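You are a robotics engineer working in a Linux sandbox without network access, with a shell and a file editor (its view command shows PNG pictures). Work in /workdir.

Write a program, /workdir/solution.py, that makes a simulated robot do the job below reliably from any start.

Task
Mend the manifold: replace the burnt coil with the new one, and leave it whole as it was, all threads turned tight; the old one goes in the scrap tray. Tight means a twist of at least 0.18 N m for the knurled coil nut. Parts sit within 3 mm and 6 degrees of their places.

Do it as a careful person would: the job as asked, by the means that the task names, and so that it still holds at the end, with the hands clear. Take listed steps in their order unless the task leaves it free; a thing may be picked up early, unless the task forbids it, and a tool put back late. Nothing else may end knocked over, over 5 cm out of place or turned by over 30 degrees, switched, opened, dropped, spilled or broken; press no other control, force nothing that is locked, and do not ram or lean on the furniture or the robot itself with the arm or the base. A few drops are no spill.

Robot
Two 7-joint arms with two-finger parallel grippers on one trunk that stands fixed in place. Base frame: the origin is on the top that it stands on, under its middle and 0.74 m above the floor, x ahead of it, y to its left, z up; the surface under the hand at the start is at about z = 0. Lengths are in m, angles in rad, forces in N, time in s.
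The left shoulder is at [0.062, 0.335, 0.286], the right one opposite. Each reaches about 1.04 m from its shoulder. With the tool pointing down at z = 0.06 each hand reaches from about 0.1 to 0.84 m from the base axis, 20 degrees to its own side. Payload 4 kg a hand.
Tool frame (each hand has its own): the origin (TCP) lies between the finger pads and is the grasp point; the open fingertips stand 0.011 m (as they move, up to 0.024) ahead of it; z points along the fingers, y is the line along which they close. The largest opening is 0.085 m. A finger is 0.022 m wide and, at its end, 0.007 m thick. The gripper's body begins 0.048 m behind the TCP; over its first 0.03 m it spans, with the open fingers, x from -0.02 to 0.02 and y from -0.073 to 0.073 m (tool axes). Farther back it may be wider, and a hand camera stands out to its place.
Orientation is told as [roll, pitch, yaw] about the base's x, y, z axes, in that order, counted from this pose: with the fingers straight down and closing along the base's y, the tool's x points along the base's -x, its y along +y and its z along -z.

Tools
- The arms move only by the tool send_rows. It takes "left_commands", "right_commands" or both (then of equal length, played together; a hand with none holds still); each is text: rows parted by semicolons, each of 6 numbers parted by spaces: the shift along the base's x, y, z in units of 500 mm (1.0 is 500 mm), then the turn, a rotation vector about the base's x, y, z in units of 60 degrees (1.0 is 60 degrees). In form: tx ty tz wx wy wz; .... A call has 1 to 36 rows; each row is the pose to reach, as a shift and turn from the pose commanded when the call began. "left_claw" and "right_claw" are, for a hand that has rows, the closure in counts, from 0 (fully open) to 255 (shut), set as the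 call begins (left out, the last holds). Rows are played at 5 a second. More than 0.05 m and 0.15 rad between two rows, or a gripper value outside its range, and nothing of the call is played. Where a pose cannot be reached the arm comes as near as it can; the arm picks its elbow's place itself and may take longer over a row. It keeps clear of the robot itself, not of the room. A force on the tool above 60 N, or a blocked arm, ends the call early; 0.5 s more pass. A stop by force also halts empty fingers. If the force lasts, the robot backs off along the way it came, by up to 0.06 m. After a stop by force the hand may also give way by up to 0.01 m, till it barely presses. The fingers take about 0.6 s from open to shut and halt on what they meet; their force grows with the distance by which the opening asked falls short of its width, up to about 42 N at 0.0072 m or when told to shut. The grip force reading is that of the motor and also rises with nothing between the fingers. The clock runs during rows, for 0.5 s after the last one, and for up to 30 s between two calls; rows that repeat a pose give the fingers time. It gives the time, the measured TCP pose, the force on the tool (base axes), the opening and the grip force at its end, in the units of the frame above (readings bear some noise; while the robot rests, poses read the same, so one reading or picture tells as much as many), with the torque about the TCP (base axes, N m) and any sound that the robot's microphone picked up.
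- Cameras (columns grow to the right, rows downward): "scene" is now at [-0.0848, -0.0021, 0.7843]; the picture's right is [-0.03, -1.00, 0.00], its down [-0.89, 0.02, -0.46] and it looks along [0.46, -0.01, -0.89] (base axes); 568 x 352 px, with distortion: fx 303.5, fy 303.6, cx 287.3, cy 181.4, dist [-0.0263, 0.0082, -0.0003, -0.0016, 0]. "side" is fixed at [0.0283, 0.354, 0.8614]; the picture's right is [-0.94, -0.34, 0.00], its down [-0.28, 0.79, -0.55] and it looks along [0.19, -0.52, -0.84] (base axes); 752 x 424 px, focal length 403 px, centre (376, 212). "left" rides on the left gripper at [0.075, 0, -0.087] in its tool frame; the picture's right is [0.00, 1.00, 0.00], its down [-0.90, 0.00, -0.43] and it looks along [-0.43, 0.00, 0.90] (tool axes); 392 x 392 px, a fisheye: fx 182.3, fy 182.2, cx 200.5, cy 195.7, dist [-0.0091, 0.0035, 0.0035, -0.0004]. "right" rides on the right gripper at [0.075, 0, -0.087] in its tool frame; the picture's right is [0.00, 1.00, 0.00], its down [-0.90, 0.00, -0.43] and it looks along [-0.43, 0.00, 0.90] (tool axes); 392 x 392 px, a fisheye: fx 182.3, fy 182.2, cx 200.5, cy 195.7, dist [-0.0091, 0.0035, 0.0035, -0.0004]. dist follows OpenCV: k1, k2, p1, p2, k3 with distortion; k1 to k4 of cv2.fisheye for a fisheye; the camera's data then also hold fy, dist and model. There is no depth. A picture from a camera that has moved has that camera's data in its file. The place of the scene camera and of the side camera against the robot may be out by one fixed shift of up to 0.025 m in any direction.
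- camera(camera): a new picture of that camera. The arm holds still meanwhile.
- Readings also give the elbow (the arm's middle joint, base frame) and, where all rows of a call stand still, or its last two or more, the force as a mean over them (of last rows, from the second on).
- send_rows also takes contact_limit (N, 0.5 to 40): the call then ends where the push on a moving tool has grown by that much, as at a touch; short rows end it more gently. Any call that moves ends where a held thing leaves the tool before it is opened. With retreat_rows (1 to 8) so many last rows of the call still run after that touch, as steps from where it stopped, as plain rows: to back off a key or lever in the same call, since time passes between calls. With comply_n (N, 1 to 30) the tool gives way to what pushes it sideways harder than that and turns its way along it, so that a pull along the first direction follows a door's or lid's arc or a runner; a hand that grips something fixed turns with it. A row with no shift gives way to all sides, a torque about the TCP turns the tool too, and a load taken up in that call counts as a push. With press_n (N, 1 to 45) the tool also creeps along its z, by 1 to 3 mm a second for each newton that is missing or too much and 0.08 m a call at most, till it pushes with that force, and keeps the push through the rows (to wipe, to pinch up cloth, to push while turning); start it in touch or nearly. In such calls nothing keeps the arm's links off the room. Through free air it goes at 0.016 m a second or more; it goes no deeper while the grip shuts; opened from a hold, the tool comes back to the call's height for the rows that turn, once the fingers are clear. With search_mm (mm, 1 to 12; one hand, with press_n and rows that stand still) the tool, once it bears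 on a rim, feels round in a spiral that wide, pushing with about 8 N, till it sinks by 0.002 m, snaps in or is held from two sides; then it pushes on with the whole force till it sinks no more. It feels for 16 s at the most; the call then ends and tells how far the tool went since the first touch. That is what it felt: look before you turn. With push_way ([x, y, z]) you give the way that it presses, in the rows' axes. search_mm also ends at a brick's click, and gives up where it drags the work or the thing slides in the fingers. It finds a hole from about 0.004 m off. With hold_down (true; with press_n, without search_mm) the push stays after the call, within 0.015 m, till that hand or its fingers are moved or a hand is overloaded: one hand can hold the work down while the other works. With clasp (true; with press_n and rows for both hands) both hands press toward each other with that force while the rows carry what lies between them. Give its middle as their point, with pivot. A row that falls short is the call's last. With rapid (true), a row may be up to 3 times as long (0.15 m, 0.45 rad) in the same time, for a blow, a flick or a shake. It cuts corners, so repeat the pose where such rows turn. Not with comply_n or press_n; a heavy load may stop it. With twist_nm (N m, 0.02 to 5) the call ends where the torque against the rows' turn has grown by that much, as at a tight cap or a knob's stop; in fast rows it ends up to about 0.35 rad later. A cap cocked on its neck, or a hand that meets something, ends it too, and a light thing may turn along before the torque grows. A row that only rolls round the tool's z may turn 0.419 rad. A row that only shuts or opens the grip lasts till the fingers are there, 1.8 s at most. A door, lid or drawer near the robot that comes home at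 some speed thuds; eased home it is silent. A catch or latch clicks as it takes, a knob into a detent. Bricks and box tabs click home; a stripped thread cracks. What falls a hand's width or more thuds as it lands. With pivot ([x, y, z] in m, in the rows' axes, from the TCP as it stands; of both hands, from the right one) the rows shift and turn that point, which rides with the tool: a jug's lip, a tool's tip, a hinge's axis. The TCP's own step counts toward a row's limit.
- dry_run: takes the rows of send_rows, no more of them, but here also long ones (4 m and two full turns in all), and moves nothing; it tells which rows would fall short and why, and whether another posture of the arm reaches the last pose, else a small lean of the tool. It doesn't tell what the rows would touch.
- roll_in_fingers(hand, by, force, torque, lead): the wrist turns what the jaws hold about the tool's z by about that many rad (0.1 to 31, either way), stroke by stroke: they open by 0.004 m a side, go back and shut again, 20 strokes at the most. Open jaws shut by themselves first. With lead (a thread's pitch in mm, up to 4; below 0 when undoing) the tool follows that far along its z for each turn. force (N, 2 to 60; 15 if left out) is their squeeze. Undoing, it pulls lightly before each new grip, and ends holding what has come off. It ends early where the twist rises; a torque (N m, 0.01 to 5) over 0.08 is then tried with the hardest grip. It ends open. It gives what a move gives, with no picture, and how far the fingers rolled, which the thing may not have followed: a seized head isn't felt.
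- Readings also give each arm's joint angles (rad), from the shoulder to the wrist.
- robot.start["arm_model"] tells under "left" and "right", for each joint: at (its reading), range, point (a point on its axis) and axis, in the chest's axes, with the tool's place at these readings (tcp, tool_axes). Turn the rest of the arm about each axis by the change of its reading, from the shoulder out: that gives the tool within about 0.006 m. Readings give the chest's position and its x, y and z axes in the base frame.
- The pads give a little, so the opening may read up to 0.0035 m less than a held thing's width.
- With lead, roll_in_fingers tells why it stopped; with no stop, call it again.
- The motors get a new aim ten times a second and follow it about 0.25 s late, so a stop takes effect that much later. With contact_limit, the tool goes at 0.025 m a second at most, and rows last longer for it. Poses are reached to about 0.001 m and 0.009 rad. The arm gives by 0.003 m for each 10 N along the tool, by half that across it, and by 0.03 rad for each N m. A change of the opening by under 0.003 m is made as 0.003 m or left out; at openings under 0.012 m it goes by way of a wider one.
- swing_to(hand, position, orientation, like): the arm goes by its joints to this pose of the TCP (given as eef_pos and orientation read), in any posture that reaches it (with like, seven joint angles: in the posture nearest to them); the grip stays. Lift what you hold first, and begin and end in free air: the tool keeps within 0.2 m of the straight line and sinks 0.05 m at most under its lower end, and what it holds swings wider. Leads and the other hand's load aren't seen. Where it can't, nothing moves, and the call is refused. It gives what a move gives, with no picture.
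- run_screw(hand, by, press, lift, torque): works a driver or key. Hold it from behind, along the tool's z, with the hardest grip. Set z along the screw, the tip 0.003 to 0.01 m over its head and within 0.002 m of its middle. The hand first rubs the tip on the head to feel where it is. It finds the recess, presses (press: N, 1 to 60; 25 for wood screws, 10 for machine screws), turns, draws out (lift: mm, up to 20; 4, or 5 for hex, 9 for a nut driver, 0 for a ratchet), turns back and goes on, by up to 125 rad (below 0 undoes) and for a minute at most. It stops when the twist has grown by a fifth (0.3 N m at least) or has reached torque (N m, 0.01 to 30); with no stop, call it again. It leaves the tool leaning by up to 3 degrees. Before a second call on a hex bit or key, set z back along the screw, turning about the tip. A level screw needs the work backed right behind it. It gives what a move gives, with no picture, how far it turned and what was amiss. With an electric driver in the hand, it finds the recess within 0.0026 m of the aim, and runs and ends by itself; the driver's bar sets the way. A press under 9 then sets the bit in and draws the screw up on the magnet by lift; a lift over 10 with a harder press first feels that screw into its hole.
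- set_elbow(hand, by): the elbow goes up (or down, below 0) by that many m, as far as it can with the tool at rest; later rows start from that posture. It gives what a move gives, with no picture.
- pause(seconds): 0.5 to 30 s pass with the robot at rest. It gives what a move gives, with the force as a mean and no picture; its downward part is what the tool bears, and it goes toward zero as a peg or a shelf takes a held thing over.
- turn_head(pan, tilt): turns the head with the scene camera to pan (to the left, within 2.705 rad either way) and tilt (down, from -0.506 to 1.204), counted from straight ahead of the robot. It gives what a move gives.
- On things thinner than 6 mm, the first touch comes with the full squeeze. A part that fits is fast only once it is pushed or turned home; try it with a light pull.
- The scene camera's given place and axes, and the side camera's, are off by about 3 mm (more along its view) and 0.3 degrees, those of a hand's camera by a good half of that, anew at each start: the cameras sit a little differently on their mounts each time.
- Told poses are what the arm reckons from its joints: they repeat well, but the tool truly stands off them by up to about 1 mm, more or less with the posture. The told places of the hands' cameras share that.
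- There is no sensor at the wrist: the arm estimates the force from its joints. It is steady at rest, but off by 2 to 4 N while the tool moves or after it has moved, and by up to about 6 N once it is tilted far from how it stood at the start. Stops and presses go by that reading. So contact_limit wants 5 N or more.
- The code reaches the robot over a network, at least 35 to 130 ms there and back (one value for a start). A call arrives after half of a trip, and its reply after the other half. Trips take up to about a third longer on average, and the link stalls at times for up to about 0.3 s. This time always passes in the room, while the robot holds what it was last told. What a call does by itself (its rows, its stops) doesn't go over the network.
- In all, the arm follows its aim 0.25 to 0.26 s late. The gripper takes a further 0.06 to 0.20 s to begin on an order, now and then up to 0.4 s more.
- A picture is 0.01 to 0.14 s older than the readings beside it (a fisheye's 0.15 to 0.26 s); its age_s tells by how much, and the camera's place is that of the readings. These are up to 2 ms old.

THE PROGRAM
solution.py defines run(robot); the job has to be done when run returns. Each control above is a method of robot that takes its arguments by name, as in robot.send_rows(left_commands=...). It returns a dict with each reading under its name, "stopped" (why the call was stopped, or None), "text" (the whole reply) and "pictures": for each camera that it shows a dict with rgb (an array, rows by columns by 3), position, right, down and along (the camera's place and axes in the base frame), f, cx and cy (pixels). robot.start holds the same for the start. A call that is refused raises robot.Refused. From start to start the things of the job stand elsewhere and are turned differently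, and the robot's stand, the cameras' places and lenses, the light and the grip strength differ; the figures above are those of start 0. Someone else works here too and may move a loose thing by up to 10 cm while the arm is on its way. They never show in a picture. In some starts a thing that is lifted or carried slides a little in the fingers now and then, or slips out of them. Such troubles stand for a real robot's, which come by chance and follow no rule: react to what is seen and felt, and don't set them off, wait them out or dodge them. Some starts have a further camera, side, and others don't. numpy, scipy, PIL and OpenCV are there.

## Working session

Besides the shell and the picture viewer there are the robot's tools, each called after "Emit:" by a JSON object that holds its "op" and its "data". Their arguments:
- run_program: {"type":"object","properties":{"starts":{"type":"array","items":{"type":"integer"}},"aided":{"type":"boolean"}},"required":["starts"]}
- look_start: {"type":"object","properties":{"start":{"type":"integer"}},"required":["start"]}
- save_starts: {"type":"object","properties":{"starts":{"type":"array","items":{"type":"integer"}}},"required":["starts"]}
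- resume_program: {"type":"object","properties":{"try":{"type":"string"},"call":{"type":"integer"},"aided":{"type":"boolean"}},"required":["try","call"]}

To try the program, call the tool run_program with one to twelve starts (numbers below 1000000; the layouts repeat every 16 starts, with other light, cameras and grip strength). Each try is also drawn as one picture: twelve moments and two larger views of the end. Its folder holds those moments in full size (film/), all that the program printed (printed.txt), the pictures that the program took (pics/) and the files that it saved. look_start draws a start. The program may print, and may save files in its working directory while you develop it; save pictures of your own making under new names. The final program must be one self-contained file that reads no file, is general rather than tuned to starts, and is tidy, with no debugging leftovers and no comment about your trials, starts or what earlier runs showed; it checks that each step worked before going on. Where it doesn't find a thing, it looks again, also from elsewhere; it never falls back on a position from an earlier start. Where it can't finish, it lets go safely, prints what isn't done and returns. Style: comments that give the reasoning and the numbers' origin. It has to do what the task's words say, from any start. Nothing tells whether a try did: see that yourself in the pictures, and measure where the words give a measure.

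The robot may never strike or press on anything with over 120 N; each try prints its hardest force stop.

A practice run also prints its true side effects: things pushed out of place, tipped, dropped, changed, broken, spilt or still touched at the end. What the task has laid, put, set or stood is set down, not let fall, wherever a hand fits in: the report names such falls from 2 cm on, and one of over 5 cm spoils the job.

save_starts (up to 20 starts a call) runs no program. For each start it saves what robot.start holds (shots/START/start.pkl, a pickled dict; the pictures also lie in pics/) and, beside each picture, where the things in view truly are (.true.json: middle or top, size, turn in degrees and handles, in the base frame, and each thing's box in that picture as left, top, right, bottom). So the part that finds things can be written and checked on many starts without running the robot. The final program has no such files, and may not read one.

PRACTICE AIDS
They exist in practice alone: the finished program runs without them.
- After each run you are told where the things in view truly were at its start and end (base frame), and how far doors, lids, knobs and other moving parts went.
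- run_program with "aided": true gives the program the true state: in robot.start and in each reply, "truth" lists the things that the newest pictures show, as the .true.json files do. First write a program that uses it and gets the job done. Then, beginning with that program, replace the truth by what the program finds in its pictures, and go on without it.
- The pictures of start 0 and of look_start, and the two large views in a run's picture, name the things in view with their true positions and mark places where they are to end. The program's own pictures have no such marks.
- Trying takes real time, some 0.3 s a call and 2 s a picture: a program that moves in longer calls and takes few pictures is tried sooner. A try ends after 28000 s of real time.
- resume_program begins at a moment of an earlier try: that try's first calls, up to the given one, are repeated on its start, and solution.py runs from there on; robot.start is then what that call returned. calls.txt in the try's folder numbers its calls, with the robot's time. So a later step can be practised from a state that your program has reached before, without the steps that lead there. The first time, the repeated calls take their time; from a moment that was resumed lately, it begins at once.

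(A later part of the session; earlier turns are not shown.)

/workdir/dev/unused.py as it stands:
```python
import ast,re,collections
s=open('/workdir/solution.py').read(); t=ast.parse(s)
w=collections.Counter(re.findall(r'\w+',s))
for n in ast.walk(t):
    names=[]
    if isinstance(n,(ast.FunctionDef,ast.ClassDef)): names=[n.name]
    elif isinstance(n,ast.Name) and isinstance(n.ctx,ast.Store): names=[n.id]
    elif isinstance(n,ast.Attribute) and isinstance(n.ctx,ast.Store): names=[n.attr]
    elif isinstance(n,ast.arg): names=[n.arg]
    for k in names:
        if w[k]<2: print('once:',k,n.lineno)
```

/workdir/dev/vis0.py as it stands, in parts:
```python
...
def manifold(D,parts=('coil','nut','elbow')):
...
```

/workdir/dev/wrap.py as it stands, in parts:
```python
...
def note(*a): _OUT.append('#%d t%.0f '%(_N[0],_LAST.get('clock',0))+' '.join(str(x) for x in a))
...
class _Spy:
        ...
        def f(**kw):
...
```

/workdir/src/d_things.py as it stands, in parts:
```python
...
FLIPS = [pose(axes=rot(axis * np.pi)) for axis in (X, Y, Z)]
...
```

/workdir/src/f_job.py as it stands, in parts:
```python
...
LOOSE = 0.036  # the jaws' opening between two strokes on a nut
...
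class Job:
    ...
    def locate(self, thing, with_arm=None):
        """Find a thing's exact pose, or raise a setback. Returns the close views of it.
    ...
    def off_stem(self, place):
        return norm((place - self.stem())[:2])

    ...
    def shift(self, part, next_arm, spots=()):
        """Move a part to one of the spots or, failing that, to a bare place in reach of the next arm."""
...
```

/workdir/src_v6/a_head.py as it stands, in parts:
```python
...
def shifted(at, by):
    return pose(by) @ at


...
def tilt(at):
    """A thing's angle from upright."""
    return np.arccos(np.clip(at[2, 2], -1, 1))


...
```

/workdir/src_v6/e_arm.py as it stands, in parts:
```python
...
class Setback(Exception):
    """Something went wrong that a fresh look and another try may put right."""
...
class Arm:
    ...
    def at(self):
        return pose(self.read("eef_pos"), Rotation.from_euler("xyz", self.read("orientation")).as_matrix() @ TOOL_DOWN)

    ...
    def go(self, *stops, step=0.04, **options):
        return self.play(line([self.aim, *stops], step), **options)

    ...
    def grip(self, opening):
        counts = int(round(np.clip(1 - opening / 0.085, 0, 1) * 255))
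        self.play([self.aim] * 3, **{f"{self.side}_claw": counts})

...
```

View /workdir/v/t20.png

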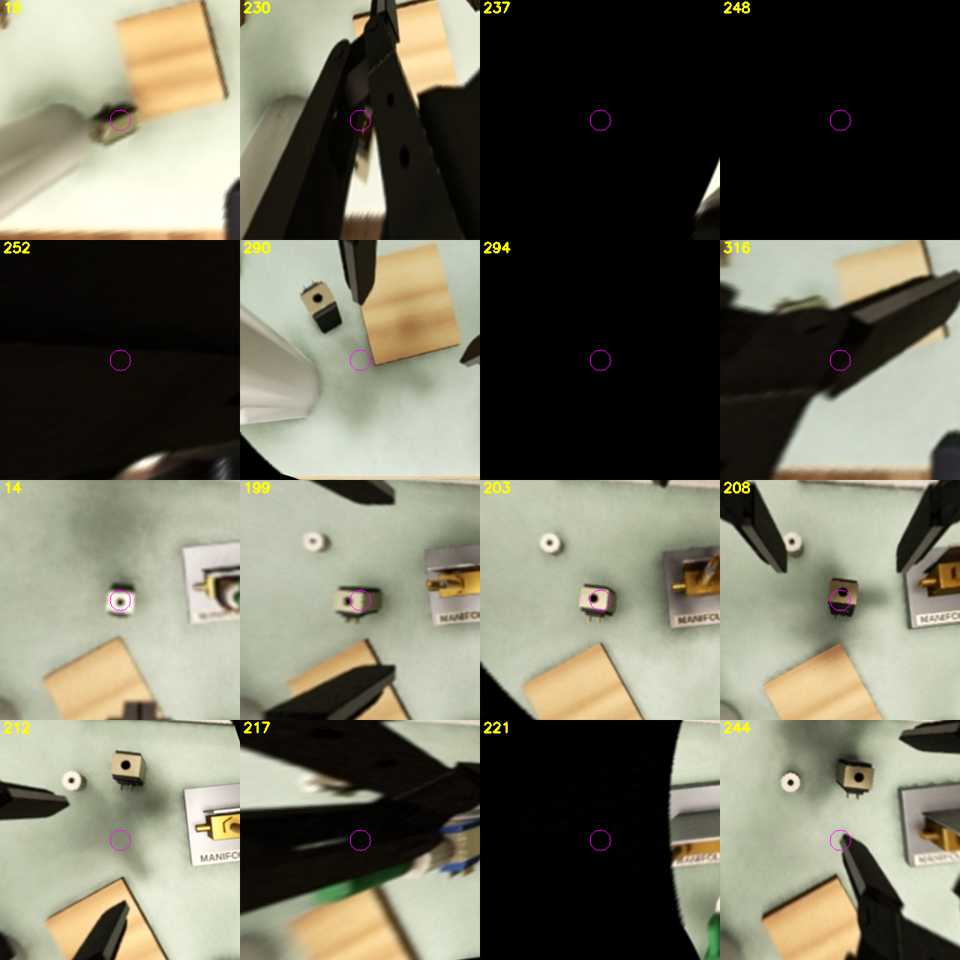

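```bash
cd /workdir; cat > dev/nut3.py <<'E'

# ---- experiment: the nut is turned over behind the program's back
_CAP=1350
def _refit_nut(self,f=Job.refit_nut):
    nut=self.nut
    if not hasattr(self,'mode'):
        y=self.manifold.at[1,3]*1e3; x=self.manifold.at[0,3]*1e3
        M={(164,83):'A',(236,-311):'B',(171,43):'C',(266,80):'B',(261,71):'A',(265,-27):'C',(218,-32):'A',(218,-352):'B'}
        self.mode=M[min(M,key=lambda k:np.hypot(k[0]-x,k[1]-y))]; self.stage=0; note('NUT mode',self.mode)
    if self.stage<2:
        self.locate(nut)
        t=min((t for t in _SHOTS[-1]['truth'] if t['name']=='knurled coil nut'),key=lambda t:norm(np.array(t['centre'])-nut.at[:3,3]))
        note('NUT true tilt',t['tilt'],'believed %.0f'%np.degrees(tilt(nut.at)))
        if t['tilt']>170:
            self.stage=2
            if nut.at[2,2]<0: nut.at=nut.at@FLIPS[0]
            if self.mode!='A':
                arm=self.worker; go=arm.go
                def g(*s,**k):
                    if k.get('contact_limit')==6 and k.get('step')==0.002 and self.off_stem(s[0][:3,3])<0.01:
                        del arm.go; go(shifted(s[0],Z*0.007),**k); note('NUT forced past the check'); return True
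                    return go(*s,**k)
                arm.go=g
            if self.mode=='C':
                def tt(arm,start):
                    del self.tighten; arm.grip(LOOSE); raise Setback('left on the stem')
                self.tighten=tt
        else:
            if nut.at[2,2]>0.9: nut.at=nut.at@FLIPS[0]
            self.shift(nut,self.worker)
        return False
    return f(self)
Job.refit_nut=_refit_nut
E
sed -i 's/range(20):\n//' src/f_job.py; ./build.sh dev dev/nut3.py
```

```text
1767 solution.py
```

Emit:
{"op": "run_program", "data": {"starts": [1,18,3,20,5,22], "aided": true}}

```text
start 1: the program ran to its end; ended at 1259 s after 748 calls; force stops 0; side effects: none; picture: runs/042_start1/film.png
truly, at the start (base frame, m): manifold base middle [0.164, 0.083, 0.052], turned -109.0 degrees; new coil middle [0.232, 0.331, 0.026], turned -58.0 degrees; blue coil middle [0.149, 0.044, 0.06], turned -109.0 degrees; knurled coil nut middle [0.178, 0.123, 0.084], turned -109.0 degrees; drain elbow middle [0.185, 0.12, 0.103], turned -109.0 degrees; knurled coil nut middle [0.15, 0.044, 0.084], turned -109.0 degrees; drain elbow middle [0.157, 0.041, 0.103], turned -109.0 degrees; burnt coil middle [0.176, 0.123, 0.06], turned -109.0 degrees; scrap top [0.198, -0.159, 0.004], turned -101.0 degrees; manifold leaflet middle [0.466, -0.061, 0.133], turned -93.0 degrees; display bezel middle [0.319, 0.555, 0.013], turned -90.0 degrees; panel dial middle [0.279, 0.52, 0.017], turned -90.0 degrees; fascia middle [0.391, 0.65, 0.02], turned -90.0 degrees; scrap tray middle [0.198, -0.159, 0.015], turned -101.0 degrees; panel dial rack middle [0.271, 0.555, 0.009], turned -90.0 degrees; panel dial middle [0.279, 0.59, 0.017], turned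 -90.0 degrees
truly, at the end (base frame, m): manifold base middle [0.165, 0.083, 0.052], turned -109.0 degrees; new coil middle [0.177, 0.124, 0.06], turned -110.0 degrees; blue coil middle [0.149, 0.044, 0.06], turned -109.0 degrees; knurled coil nut middle [0.179, 0.123, 0.083], turned -4.0 degrees; drain elbow middle [0.185, 0.121, 0.103], turned -109.0 degrees; knurled coil nut middle [0.151, 0.044, 0.083], turned -131.0 degrees; drain elbow middle [0.157, 0.041, 0.103], turned -109.0 degrees; burnt coil middle [0.202, -0.131, 0.022], turned -110.0 degrees; scrap top [0.198, -0.156, 0.004], turned -101.0 degrees; scrap tray middle [0.198, -0.156, 0.015], turned -101.0 degrees; manifold leaflet middle [0.466, -0.061, 0.133], turned -93.0 degrees
#297 Setback: the nut doesn't come tight
#371 Setback: the held thing left the tool
#371 The nut has slipped out of the fingers.
#449 The nut is home after 6.1 turns and bears 0.19, then 0.34 N m.
#465 The elbow isn't at [0.29 0.04].
#558 The other nut bears 0.50 N m.
#567 The manifold is mended.

start 18: the program ran to its end; ended at 1354 s after 762 calls; force stops 0; side effects: none; picture: runs/042_start18/film.png
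truly, at the start (base frame, m): manifold base middle [0.236, -0.311, 0.052], turned -70.0 degrees; new coil middle [0.145, -0.11, 0.026], turned -29.0 degrees; blue coil middle [0.248, -0.351, 0.06], turned -70.0 degrees; knurled coil nut middle [0.222, -0.271, 0.084], turned -70.0 degrees; drain elbow middle [0.228, -0.269, 0.103], turned -70.0 degrees; knurled coil nut middle [0.25, -0.35, 0.084], turned -70.0 degrees; drain elbow middle [0.257, -0.348, 0.103], turned -70.0 degrees; burnt coil middle [0.22, -0.272, 0.06], turned -70.0 degrees; scrap top [0.107, -0.577, 0.004], turned -69.0 degrees; manifold leaflet middle [0.486, -0.419, 0.133], turned -90.0 degrees; panel dial middle [0.279, 0.12, 0.017], turned -90.0 degrees; spare coil board middle [0.178, -0.124, 0.004], turned -80.0 degrees; trim ring middle [0.231, 0.12, 0.018], turned -90.0 degrees; display bezel middle [0.319, 0.155, 0.013], turned -90.0 degrees; scrap tray middle [0.107, -0.577, 0.015], turned -69.0 degrees; panel dial rack middle [0.271, 0.155, 0.009], turned -90.0 degrees
truly, at the end (base frame, m): manifold base middle [0.236, -0.31, 0.052], turned -70.0 degrees; new coil middle [0.22, -0.271, 0.06], turned -71.0 degrees; blue coil middle [0.248, -0.35, 0.06], turned -70.0 degrees; knurled coil nut middle [0.222, -0.271, 0.083], turned 69.0 degrees; drain elbow middle [0.228, -0.268, 0.103], turned -70.0 degrees; knurled coil nut middle [0.25, -0.35, 0.083], turned -92.0 degrees; drain elbow middle [0.257, -0.347, 0.103], turned -70.0 degrees; burnt coil middle [0.104, -0.577, 0.022], turned -70.0 degrees; scrap top [0.107, -0.577, 0.004], turned -69.0 degrees; scrap tray middle [0.107, -0.577, 0.015], turned -69.0 degrees; manifold leaflet middle [0.486, -0.419, 0.133], turned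 -90.0 degrees
#228 Setback: the nut isn't where it was
#343 Setback: the nut doesn't come tight
#526 The nut is home after 6.2 turns and bears 0.21, then 0.27 N m.
#577 The other nut bears 0.48 N m.
CAPPED

start 3: the program ran to its end; ended at 1252 s after 787 calls; force stops 0; side effects: none; picture: runs/042_start3/film.png
truly, at the start (base frame, m): manifold base middle [0.171, 0.043, 0.052], turned -74.0 degrees; new coil middle [0.161, 0.298, 0.026], turned 95.0 degrees; blue coil middle [0.181, 0.002, 0.06], turned -74.0 degrees; knurled coil nut middle [0.16, 0.083, 0.084], turned -74.0 degrees; drain elbow middle [0.166, 0.085, 0.103], turned -74.0 degrees; knurled coil nut middle [0.182, 0.003, 0.084], turned -74.0 degrees; drain elbow middle [0.189, 0.004, 0.103], turned -74.0 degrees; burnt coil middle [0.158, 0.083, 0.06], turned -74.0 degrees; scrap top [0.194, -0.172, 0.004], turned -121.0 degrees; manifold leaflet middle [0.487, 0.054, 0.133], turned -106.0 degrees; scrap tray middle [0.194, -0.172, 0.015], turned -121.0 degrees; spare coil board middle [0.218, 0.281, 0.004], turned -54.0 degrees; panel dial middle [0.279, 0.52, 0.017], turned -90.0 degrees; display bezel middle [0.319, 0.555, 0.013], turned -90.0 degrees; trim ring middle [0.231, 0.52, 0.018], turned -90.0 degrees
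truly, at the end (base frame, m): manifold base middle [0.171, 0.043, 0.052], turned -74.0 degrees; new coil middle [0.157, 0.082, 0.06], turned -73.0 degrees; blue coil middle [0.18, 0.002, 0.06], turned -74.0 degrees; knurled coil nut middle [0.159, 0.083, 0.083], turned -98.0 degrees; drain elbow middle [0.166, 0.085, 0.103], turned -75.0 degrees; knurled coil nut middle [0.182, 0.003, 0.083], turned -96.0 degrees; drain elbow middle [0.189, 0.005, 0.103], turned -74.0 degrees; burnt coil middle [0.192, -0.172, 0.022], turned -74.0 degrees; scrap top [0.194, -0.172, 0.004], turned -121.0 degrees; scrap tray middle [0.194, -0.172, 0.015], turned -121.0 degrees; manifold leaflet middle [0.487, 0.054, 0.133], turned -106.0 degrees
#229 Setback: the nut isn't where it was
#283 Setback: left on the stem
#331 Setback: the nut isn't on the thread
#350 The nut isn't at [0.3  0.05].
#373 Setback: the nut passes the thread, so it is upside down
#504 The nut is home after 6.1 turns and bears 0.34, then 0.45 N m.
#554 The other nut bears 0.36 N m.
#564 The manifold is mended.

start 20: the program ran to its end; ended at 532 s after 307 calls; force stops 0; side effects: none; picture: runs/042_start20/film.png
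truly, at the start (base frame, m): manifold base middle [0.266, 0.08, 0.052], turned -105.0 degrees; new coil middle [0.178, 0.214, 0.02], turned 15.0 degrees; blue coil middle [0.253, 0.04, 0.06], turned -105.0 degrees; knurled coil nut middle [0.277, 0.121, 0.084], turned -105.0 degrees; drain elbow middle [0.284, 0.119, 0.103], turned -105.0 degrees; knurled coil nut middle [0.255, 0.04, 0.084], turned -105.0 degrees; drain elbow middle [0.262, 0.038, 0.103], turned -105.0 degrees; burnt coil middle [0.275, 0.121, 0.06], turned -105.0 degrees; scrap top [0.206, -0.148, 0.004], turned -74.0 degrees; manifold leaflet middle [0.501, 0.1, 0.133], turned -80.0 degrees; display bezel middle [0.319, 0.555, 0.013], turned -90.0 degrees; panel dial middle [0.279, 0.52, 0.017], turned -90.0 degrees; scrap tray middle [0.206, -0.148, 0.015], turned -74.0 degrees; fascia middle [0.391, 0.65, 0.02], turned -90.0 degrees; panel dial rack middle [0.271, 0.555, 0.009], turned -90.0 degrees; trim ring middle [0.231, 0.52, 0.018], turned -90.0 degrees
truly, at the end (base frame, m): 
CRASH  in run
    if stuck or not self.insist(step, PATIENCE):
                    ~~~~~~~~~~~^^^^^^^^^^^^^^^^
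  File "solution.py", line 1650, in insist
    if step():
       ~~~~^^
  File "solution.py", line 1746, in _refit_nut
    t=min((t for t in _SHOTS[-1]['truth'] if t['name']=='knurled coil nut'),key=lambda t:norm(np.array(t['centre'])-nut.at[:3,3]))
ValueError: min() iterable argument is empty

start 5: the program ran to its end; ended at 1076 s after 615 calls; force stops 0; side effects: none; picture: runs/042_start5/film.png
truly, at the start (base frame, m): manifold base middle [0.261, 0.071, 0.052], turned -113.0 degrees; new coil middle [0.18, 0.276, 0.026], turned 130.0 degrees; blue coil middle [0.243, 0.033, 0.06], turned -113.0 degrees; knurled coil nut middle [0.277, 0.109, 0.084], turned -113.0 degrees; drain elbow middle [0.284, 0.107, 0.103], turned -113.0 degrees; knurled coil nut middle [0.245, 0.032, 0.084], turned -113.0 degrees; drain elbow middle [0.251, 0.029, 0.103], turned -113.0 degrees; burnt coil middle [0.275, 0.11, 0.06], turned -113.0 degrees; scrap top [0.123, -0.16, 0.004], turned -86.0 degrees; manifold leaflet middle [0.465, -0.038, 0.133], turned -91.0 degrees; scrap tray middle [0.123, -0.16, 0.015], turned -86.0 degrees; spare coil board middle [0.217, 0.269, 0.004], turned -99.0 degrees; panel dial middle [0.279, 0.52, 0.017], turned -90.0 degrees
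truly, at the end (base frame, m): manifold base middle [0.261, 0.071, 0.052], turned -113.0 degrees; new coil middle [0.276, 0.11, 0.06], turned -114.0 degrees; blue coil middle [0.243, 0.033, 0.06], turned -113.0 degrees; knurled coil nut middle [0.277, 0.109, 0.083], turned -82.0 degrees; drain elbow middle [0.284, 0.107, 0.103], turned -113.0 degrees; knurled coil nut middle [0.245, 0.032, 0.083], turned -135.0 degrees; drain elbow middle [0.251, 0.029, 0.103], turned -113.0 degrees; burnt coil middle [0.122, -0.161, 0.022], turned -113.0 degrees; scrap top [0.123, -0.16, 0.004], turned -86.0 degrees; scrap tray middle [0.123, -0.16, 0.015], turned -86.0 degrees
#270 Setback: the nut passes the thread, so it is upside down
#396 The nut is home after 6.1 turns and bears 0.32, then 0.39 N m.
#448 The other nut bears 0.32 N m.
#459 The manifold is mended.

start 22: the program ran to its end; ended at 1122 s after 761 calls; force stops 0; side effects: none; picture: runs/042_start22/film.png
truly, at the start (base frame, m): manifold base middle [0.265, -0.027, 0.052], turned -84.0 degrees; new coil middle [0.238, 0.147, 0.018], turned -97.0 degrees; blue coil middle [0.267, -0.069, 0.06], turned -84.0 degrees; knurled coil nut middle [0.26, 0.015, 0.084], turned -84.0 degrees; drain elbow middle [0.267, 0.016, 0.103], turned -84.0 degrees; knurled coil nut middle [0.269, -0.069, 0.084], turned -84.0 degrees; drain elbow middle [0.276, -0.068, 0.103], turned -84.0 degrees; burnt coil middle [0.258, 0.015, 0.06], turned -84.0 degrees; scrap top [0.209, -0.249, 0.004], turned -93.0 degrees; manifold leaflet middle [0.493, -0.006, 0.133], turned -94.0 degrees; scrap tray middle [0.209, -0.249, 0.015], turned -93.0 degrees
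truly, at the end (base frame, m): manifold base middle [0.264, -0.026, 0.052], turned -83.0 degrees; new coil middle [0.257, 0.014, 0.06], turned -82.0 degrees; blue coil middle [0.266, -0.068, 0.06], turned -83.0 degrees; knurled coil nut middle [0.259, 0.015, 0.083], turned -90.0 degrees; drain elbow middle [0.266, 0.016, 0.103], turned -84.0 degrees; knurled coil nut middle [0.268, -0.068, 0.083], turned -106.0 degrees; drain elbow middle [0.275, -0.067, 0.103], turned -83.0 degrees; burnt coil middle [0.207, -0.249, 0.022], turned -84.0 degrees; scrap top [0.209, -0.249, 0.004], turned -93.0 degrees; scrap tray middle [0.209, -0.249, 0.015], turned -93.0 degrees
#171 Setback: the nut isn't where it was
#181 The nut isn't at [ 0.15 -0.04].
#217 Setback: the nut isn't where it was
#272 Setback: left on the stem
#321 Setback: the nut isn't on the thread
#467 The nut is home after 6.1 turns and bears 0.31, then 0.40 N m.
#519 The other nut bears 0.32 N m.
#529 The manifold is mended.
```

```bash
cd /workdir; cp final_036.py solution.py; for r in $(ls runs | grep ^042); do echo "== $r"; awk '/NUT mode/{f=1} f' runs/$r/out.txt | grep -E "NUT|PRINT|recognise -> nut|recognise -> new| pick |END" | sed -E 's/^#[0-9]+ //; s/recognise -> (nut|new coil) shots<[0-9]+ <\[[^]]*\] yaw ([-0-9]+)[.0-9]* tilt ([0-9]+)[.0-9]*>.*true yaw ([-0-9]+) tilt ([0-9]+).*/\1 y\2\/\4 t\3\/\5/; s/nut y[-0-9\/]+ /nut /; s/ pick .*/ pick/; s/PRINT //; s/new coil (y[^ ]+).*/coil \1/' | cut -c1-70 | tr '\n' '|'; echo; done
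```

```text
== 042_start1
t394 NUT mode A|t404 nut t0/0|t404 NUT true tilt 0 believed 0|t404 pick|t443 nut t90/90|t443 NUT true tilt 90 believed 90|t443 pick|t478 nut t0/180|t478 NUT true tilt 180 believed 0|t487 coil y-109/-110|t498 nut t0/180|t498 pick|t717 Setback: the nut doesn't come tight|t741 coil y-115/-116|t741 pick|t788 coil y-109/-109|t788 pick|t826 coil y-109/-109|t836 nut t180/180|t836 pick|t853 Setback: the held thing left the tool|t853 The nut has slipped out of the fingers.|t882 nut t0/0|t896 coil y-109/-109|t906 nut t0/0|t906 pick|t1048 The nut is home after 6.1 turns and bears 0.19, then 0.34 N m.|t1061 nut t0/0|t1074 The elbow isn't at [0.29 0.04].|t1097 pick|t1143 pick|t1188 pick|t1243 The other nut bears 0.50 N m.|t1259 The manifold is mended.|t1259 END dry runs 181 pictures 92 cpu 106 MB 344|
== 042_start18
t502 NUT mode B|t514 nut t0/0|t514 NUT true tilt 0 believed 0|t514 pick|t550 nut t90/90|t550 NUT true tilt 90 believed 90|t550 pick|t558 Setback: the nut isn't where it was|t573 nut t90/90|t573 NUT true tilt 90 believed 90|t573 pick|t608 nut t0/180|t608 NUT true tilt 180 believed 0|t618 coil y-69/-70|t628 nut t0/180|t628 pick|t652 NUT forced past the check|t843 Setback: the nut doesn't come tight|t866 recognise -> new coil shots<52 <[ 221.7 -271.    59.5] yaw -76.8 |t866 pick|t916 recognise -> new coil shots<57 <[ 399.8 -107.1   19.7] yaw -70.1 |t916 pick|t961 recognise -> new coil shots<61 <[ 221.9 -270.5   59.4] yaw -70.9 |t971 recognise -> nut shots<63 <[322.5 -95.6   7.8] yaw -13.4 tilt 180|t971 pick|t1008 coil y-71/-71|t1018 nut t90/90|t1018 pick|t1051 coil y-71/-71|t1062 nut t0/0|t1062 pick|t1230 The nut is home after 6.2 turns and bears 0.21, then 0.27 N m.|t1246 nut t0/0|t1256 pick|t1320 The other nut bears 0.48 N m.|t1354 END dry runs 176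 pictures 87 cpu 85 MB 308|
== 042_start20
t441 NUT mode B|t452 nut t0/0|t452 NUT true tilt 0 believed 0|t452 pick|t491 nut t85/90|t491 NUT true tilt 90 believed 85|t491 pick|t532 recognise -> nut shots<39 <[ 345.6 -128.7    7.4] yaw -90.4 tilt |t532 END dry runs 81 pictures 39 cpu 65 MB 298|
== 042_start22
t373 NUT mode C|t384 nut t0/0|t384 NUT true tilt 0 believed 0|t384 pick|t393 Setback: the nut isn't where it was|t408 recognise -> nut shots<33 None cpu 6.6|t408 The nut isn't at [ 0.15 -0.04].|t445 nut t0/0|t445 NUT true tilt 0 believed 0|t445 pick|t489 nut t90/90|t489 NUT true tilt 90 believed 90|t489 pick|t496 Setback: the nut isn't where it was|t513 nut t90/90|t513 NUT true tilt 90 believed 90|t513 pick|t547 nut t0/180|t547 NUT true tilt 180 believed 0|t557 coil y-84/-84|t569 nut t0/180|t569 pick|t591 NUT forced past the check|t593 Setback: left on the stem|t606 nut t0/180|t606 pick|t716 Setback: the nut isn't on the thread|t743 coil y-81/-82|t753 nut t180/180|t753 pick|t792 coil y-82/-82|t804 nut t90/90|t804 pick|t837 coil y-82/-82|t850 nut t0/0|t850 pick|t1020 The nut is home after 6.1 turns and bears 0.31, then 0.40 N m.|t1033 nut t0/0|t1046 pick|t1104 The other nut bears 0.32 N m.|t1122 The manifold is mended.|t1122 END dry runs 232 pictures 84 cpu 103 MB 308|
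== 042_start3
t477 NUT mode C|t487 nut t0/0|t487 NUT true tilt 0 believed 0|t487 pick|t526 nut t90/90|t526 NUT true tilt 90 believed 90|t526 pick|t535 Setback: the nut isn't where it was|t551 nut t90/90|t551 NUT true tilt 90 believed 90|t551 pick|t586 nut t0/180|t586 NUT true tilt 180 believed 0|t596 coil y-74/-74|t609 nut t0/180|t609 pick|t629 NUT forced past the check|t630 Setback: left on the stem|t643 nut t0/180|t643 pick|t757 Setback: the nut isn't on the thread|t781 recognise -> new coil shots<56 <[158.6  82.4  59.8] yaw -72.1 til|t792 recognise -> nut shots<58 None cpu 6.0|t792 The nut isn't at [0.3  0.05].|t825 nut t0/180|t825 pick|t856 Setback: the nut passes the thread, so it is upside down|t889 recognise -> new coil shots<66 <[158.7  82.5  59.6] yaw -71.8 til|t900 recognise -> nut shots<68 <[304.   53.3   7.5] yaw -166.3 tilt 18|t900 pick|t936 coil y-72/-72|t946 nut t90/90|t946 pick|t981 coil y-72/-72|t991 nut t0/0|t991 pick|t1150 The nut is home after 6.1 turns and bears 0.34, then 0.45 N m.|t1166 nut t0/0|t1176 pick|t1232 The other nut bears 0.36 N m.|t1252 The manifold is mended.|t1252 END dry runs 223 pictures 93 cpu 104 MB 337|
== 042_start5
t527 NUT mode A|t538 nut t0/0|t538 NUT true tilt 0 believed 0|t538 pick|t585 nut t90/90|t585 NUT true tilt 90 believed 90|t585 pick|t620 nut t0/180|t620 NUT true tilt 180 believed 0|t630 coil y-113/-113|t642 nut t0/180|t642 pick|t666 Setback: the nut passes the thread, so it is upside down|t696 coil y-113/-113|t707 nut t180/180|t707 pick|t746 coil y-113/-113|t756 nut t90/90|t756 pick|t791 coil y-113/-113|t802 nut t0/0|t802 pick|t952 The nut is home after 6.1 turns and bears 0.32, then 0.39 N m.|t968 nut t0/0|t978 pick|t1041 The other nut bears 0.32 N m.|t1076 The manifold is mended.|t1076 END dry runs 156 pictures 76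 cpu 76 MB 297|
```

```bash
cd /workdir && ls && cat build.sh && python3 dev/unused.py; wc -l src/*
```

```text
build.sh
cam.py
dev
final_036.py
pics
runs
shots
show.py
solution.py
src
src_v1
src_v2
src_v3
src_v4
src_v5
src_v6
start0
tools.py
v
#!/bin/sh
cd /workdir; cat src/*.py > solution.py
[ "$1" = final ] || cat dev/wrap.py $2 >> solution.py
python3 -c "import solution" && wc -l solution.py
   10 src/0_doc.py
   97 src/a_head.py
  157 src/b_models.py
  255 src/c_vision.py
  221 src/d_things.py
  176 src/e_arm.py
  743 src/f_job.py
 1659 total
```

```bash
cd /workdir && ./build.sh final && cp solution.py final_043.py && rm -rf src_v7 && cp -r src src_v7 && diff final_036.py final_043.py; awk 'length>120' solution.py | wc -l
```

```text
1659 solution.py
659a660,668
>     def right_way_up(self, at, guess):
>         """The nut looks alike both ways up, so it counts as upright unless it is known how it lay.
> 
>         If it has toppled off its rim, which takes it 19 mm along its axis, it lies on the face that went ahead.
>         """
>         axis = guess[:3, 2]
>         up = axis - Z * (axis @ (at - guess)[:3, 3]) / 0.019 if self.sure else Z
>         return at if at[:3, 2] @ up > 0 else at @ FLIPS[0]
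> 
667,669c676,677
<         if self.round:  # it looks alike both ways up, so it counts as upright unless known not to be
<             up = guess[:3, 2] if self.sure else Z
<             fits = [at @ FLIPS[0] if at[:3, 2] @ up < 0 else at for at in fits]
---
>         if self.round:
>             fits = [self.right_way_up(at, guess) for at in fits]
1216a1225,1226
>         if part is self.nut and abs(part.at[2, 2]) > 0.7:
>             shorts = (0,)  # it goes onto its rim, where it topples at 0.44 rad
1341a1352,1366
>     def plan(self, arm, part, spots):
>         """A grip and a place at one of the spots, or None. A fallen part is to end nearer upright, if it can."""
>         grips = [(cost + min((stance for stance, _ in self.stances(part, grip)), default=9), grip)
>                  for cost, grip in self.grips(arm, part, part.at, part.home_grips if part.mounted else part.grips)]
>         others = []
>         for grip in cheapest_first(grips)[:30]:
>             if len(others) < 6 and self.within_reach(self.use(arm), part.at @ grip.at):
>                 place = self.place_for(arm, part, grip, spots)
>                 if place is None:
>                     continue
>                 if part is self.burnt or tilt(place) < max(0.5, tilt(part.at) - 0.5):
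>                     return grip, place
>                 others.append((grip, place))
>         return others[0] if others else None
> 
1345,1356c1370,1377
<         plans = [(arm, spots) for arm in arms if any(arm.strain(spot) < 0.1 for spot in spots)]
<         for arm, spots in plans + [(arm, self.spots(part, [arm, next_arm])) for arm in arms]:
<             grips = [(cost + min((stance for stance, _ in self.stances(part, grip)), default=9), grip)
<                      for cost, grip in self.grips(arm, part, part.at, part.home_grips if part.mounted else part.grips)]
<             for grip in cheapest_first(grips)[:30]:
<                 if self.within_reach(self.use(arm), part.at @ grip.at):
<                     place = self.place_for(arm, part, grip, spots)
<                     if place is not None:
<                         self.pick(arm, part, grip)
<                         # Unscrewing leaves the hand turned another way.
<                         better = self.place_for(arm, part, grip, spots) if part.round else None
<                         return self.put(arm, place if better is None else better)
---
>         choices = [(arm, spots) for arm in arms if any(arm.strain(spot) < 0.1 for spot in spots)]
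>         for arm, spots in choices + [(arm, self.spots(part, [arm, next_arm])) for arm in arms]:
>             if plan := self.plan(arm, part, spots):
>                 grip, place = plan
>                 unscrewed = part is self.nut and part.mounted  # which leaves the hand turned another way
>                 self.pick(arm, part, grip)
>                 better = self.place_for(arm, part, grip, spots) if unscrewed else None
>                 return self.put(arm, place if better is None else better)
1407a1429,1435
>     def grip_loose_nut(self, arm, height):
>         """A nut that doesn't follow the thread is upside down, and lies on the coil. Grip it there."""
>         arm.grip(LOOSE)
>         arm.go(shifted(arm.aim, Z * (height - arm.aim[2, 3])), contact_limit=10)
>         arm.grip(0)
>         arm.hold = Hold(self.nut, inv(arm.at) @ self.seat(self.nut) @ FLIPS[0], arm.read("grip_width"))
> 
1419a1448,1450
>             if arm.read("grip_width") < 0.015:  # the jaws are on the stem: the nut hasn't risen with them
>                 self.grip_loose_nut(arm, start[2, 3])
>                 raise Setback("the nut isn't on the thread")
1460a1492
>         self.grip_loose_nut(arm, start[2, 3] - THREAD)
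1496a1529,1534
>     def refit_nut(self):
>         """A nut that fails to go on may have turned the coil, so that is checked whenever the nut is off."""
>         if self.nut.at is None:  # it has slipped, perhaps onto the stem
>             self.locate(self.nut)
>         return (self.nut.mounted or self.refit(self.coil)) and self.refit(self.nut)
> 
1592c1630
<                  ("fitting and tightening the nut", lambda: self.refit(self.nut)),
---
>                  ("fitting and tightening the nut", self.refit_nut),
1606c1644
<         for _ in range(12):
---
>         for _ in range(20):
0
```

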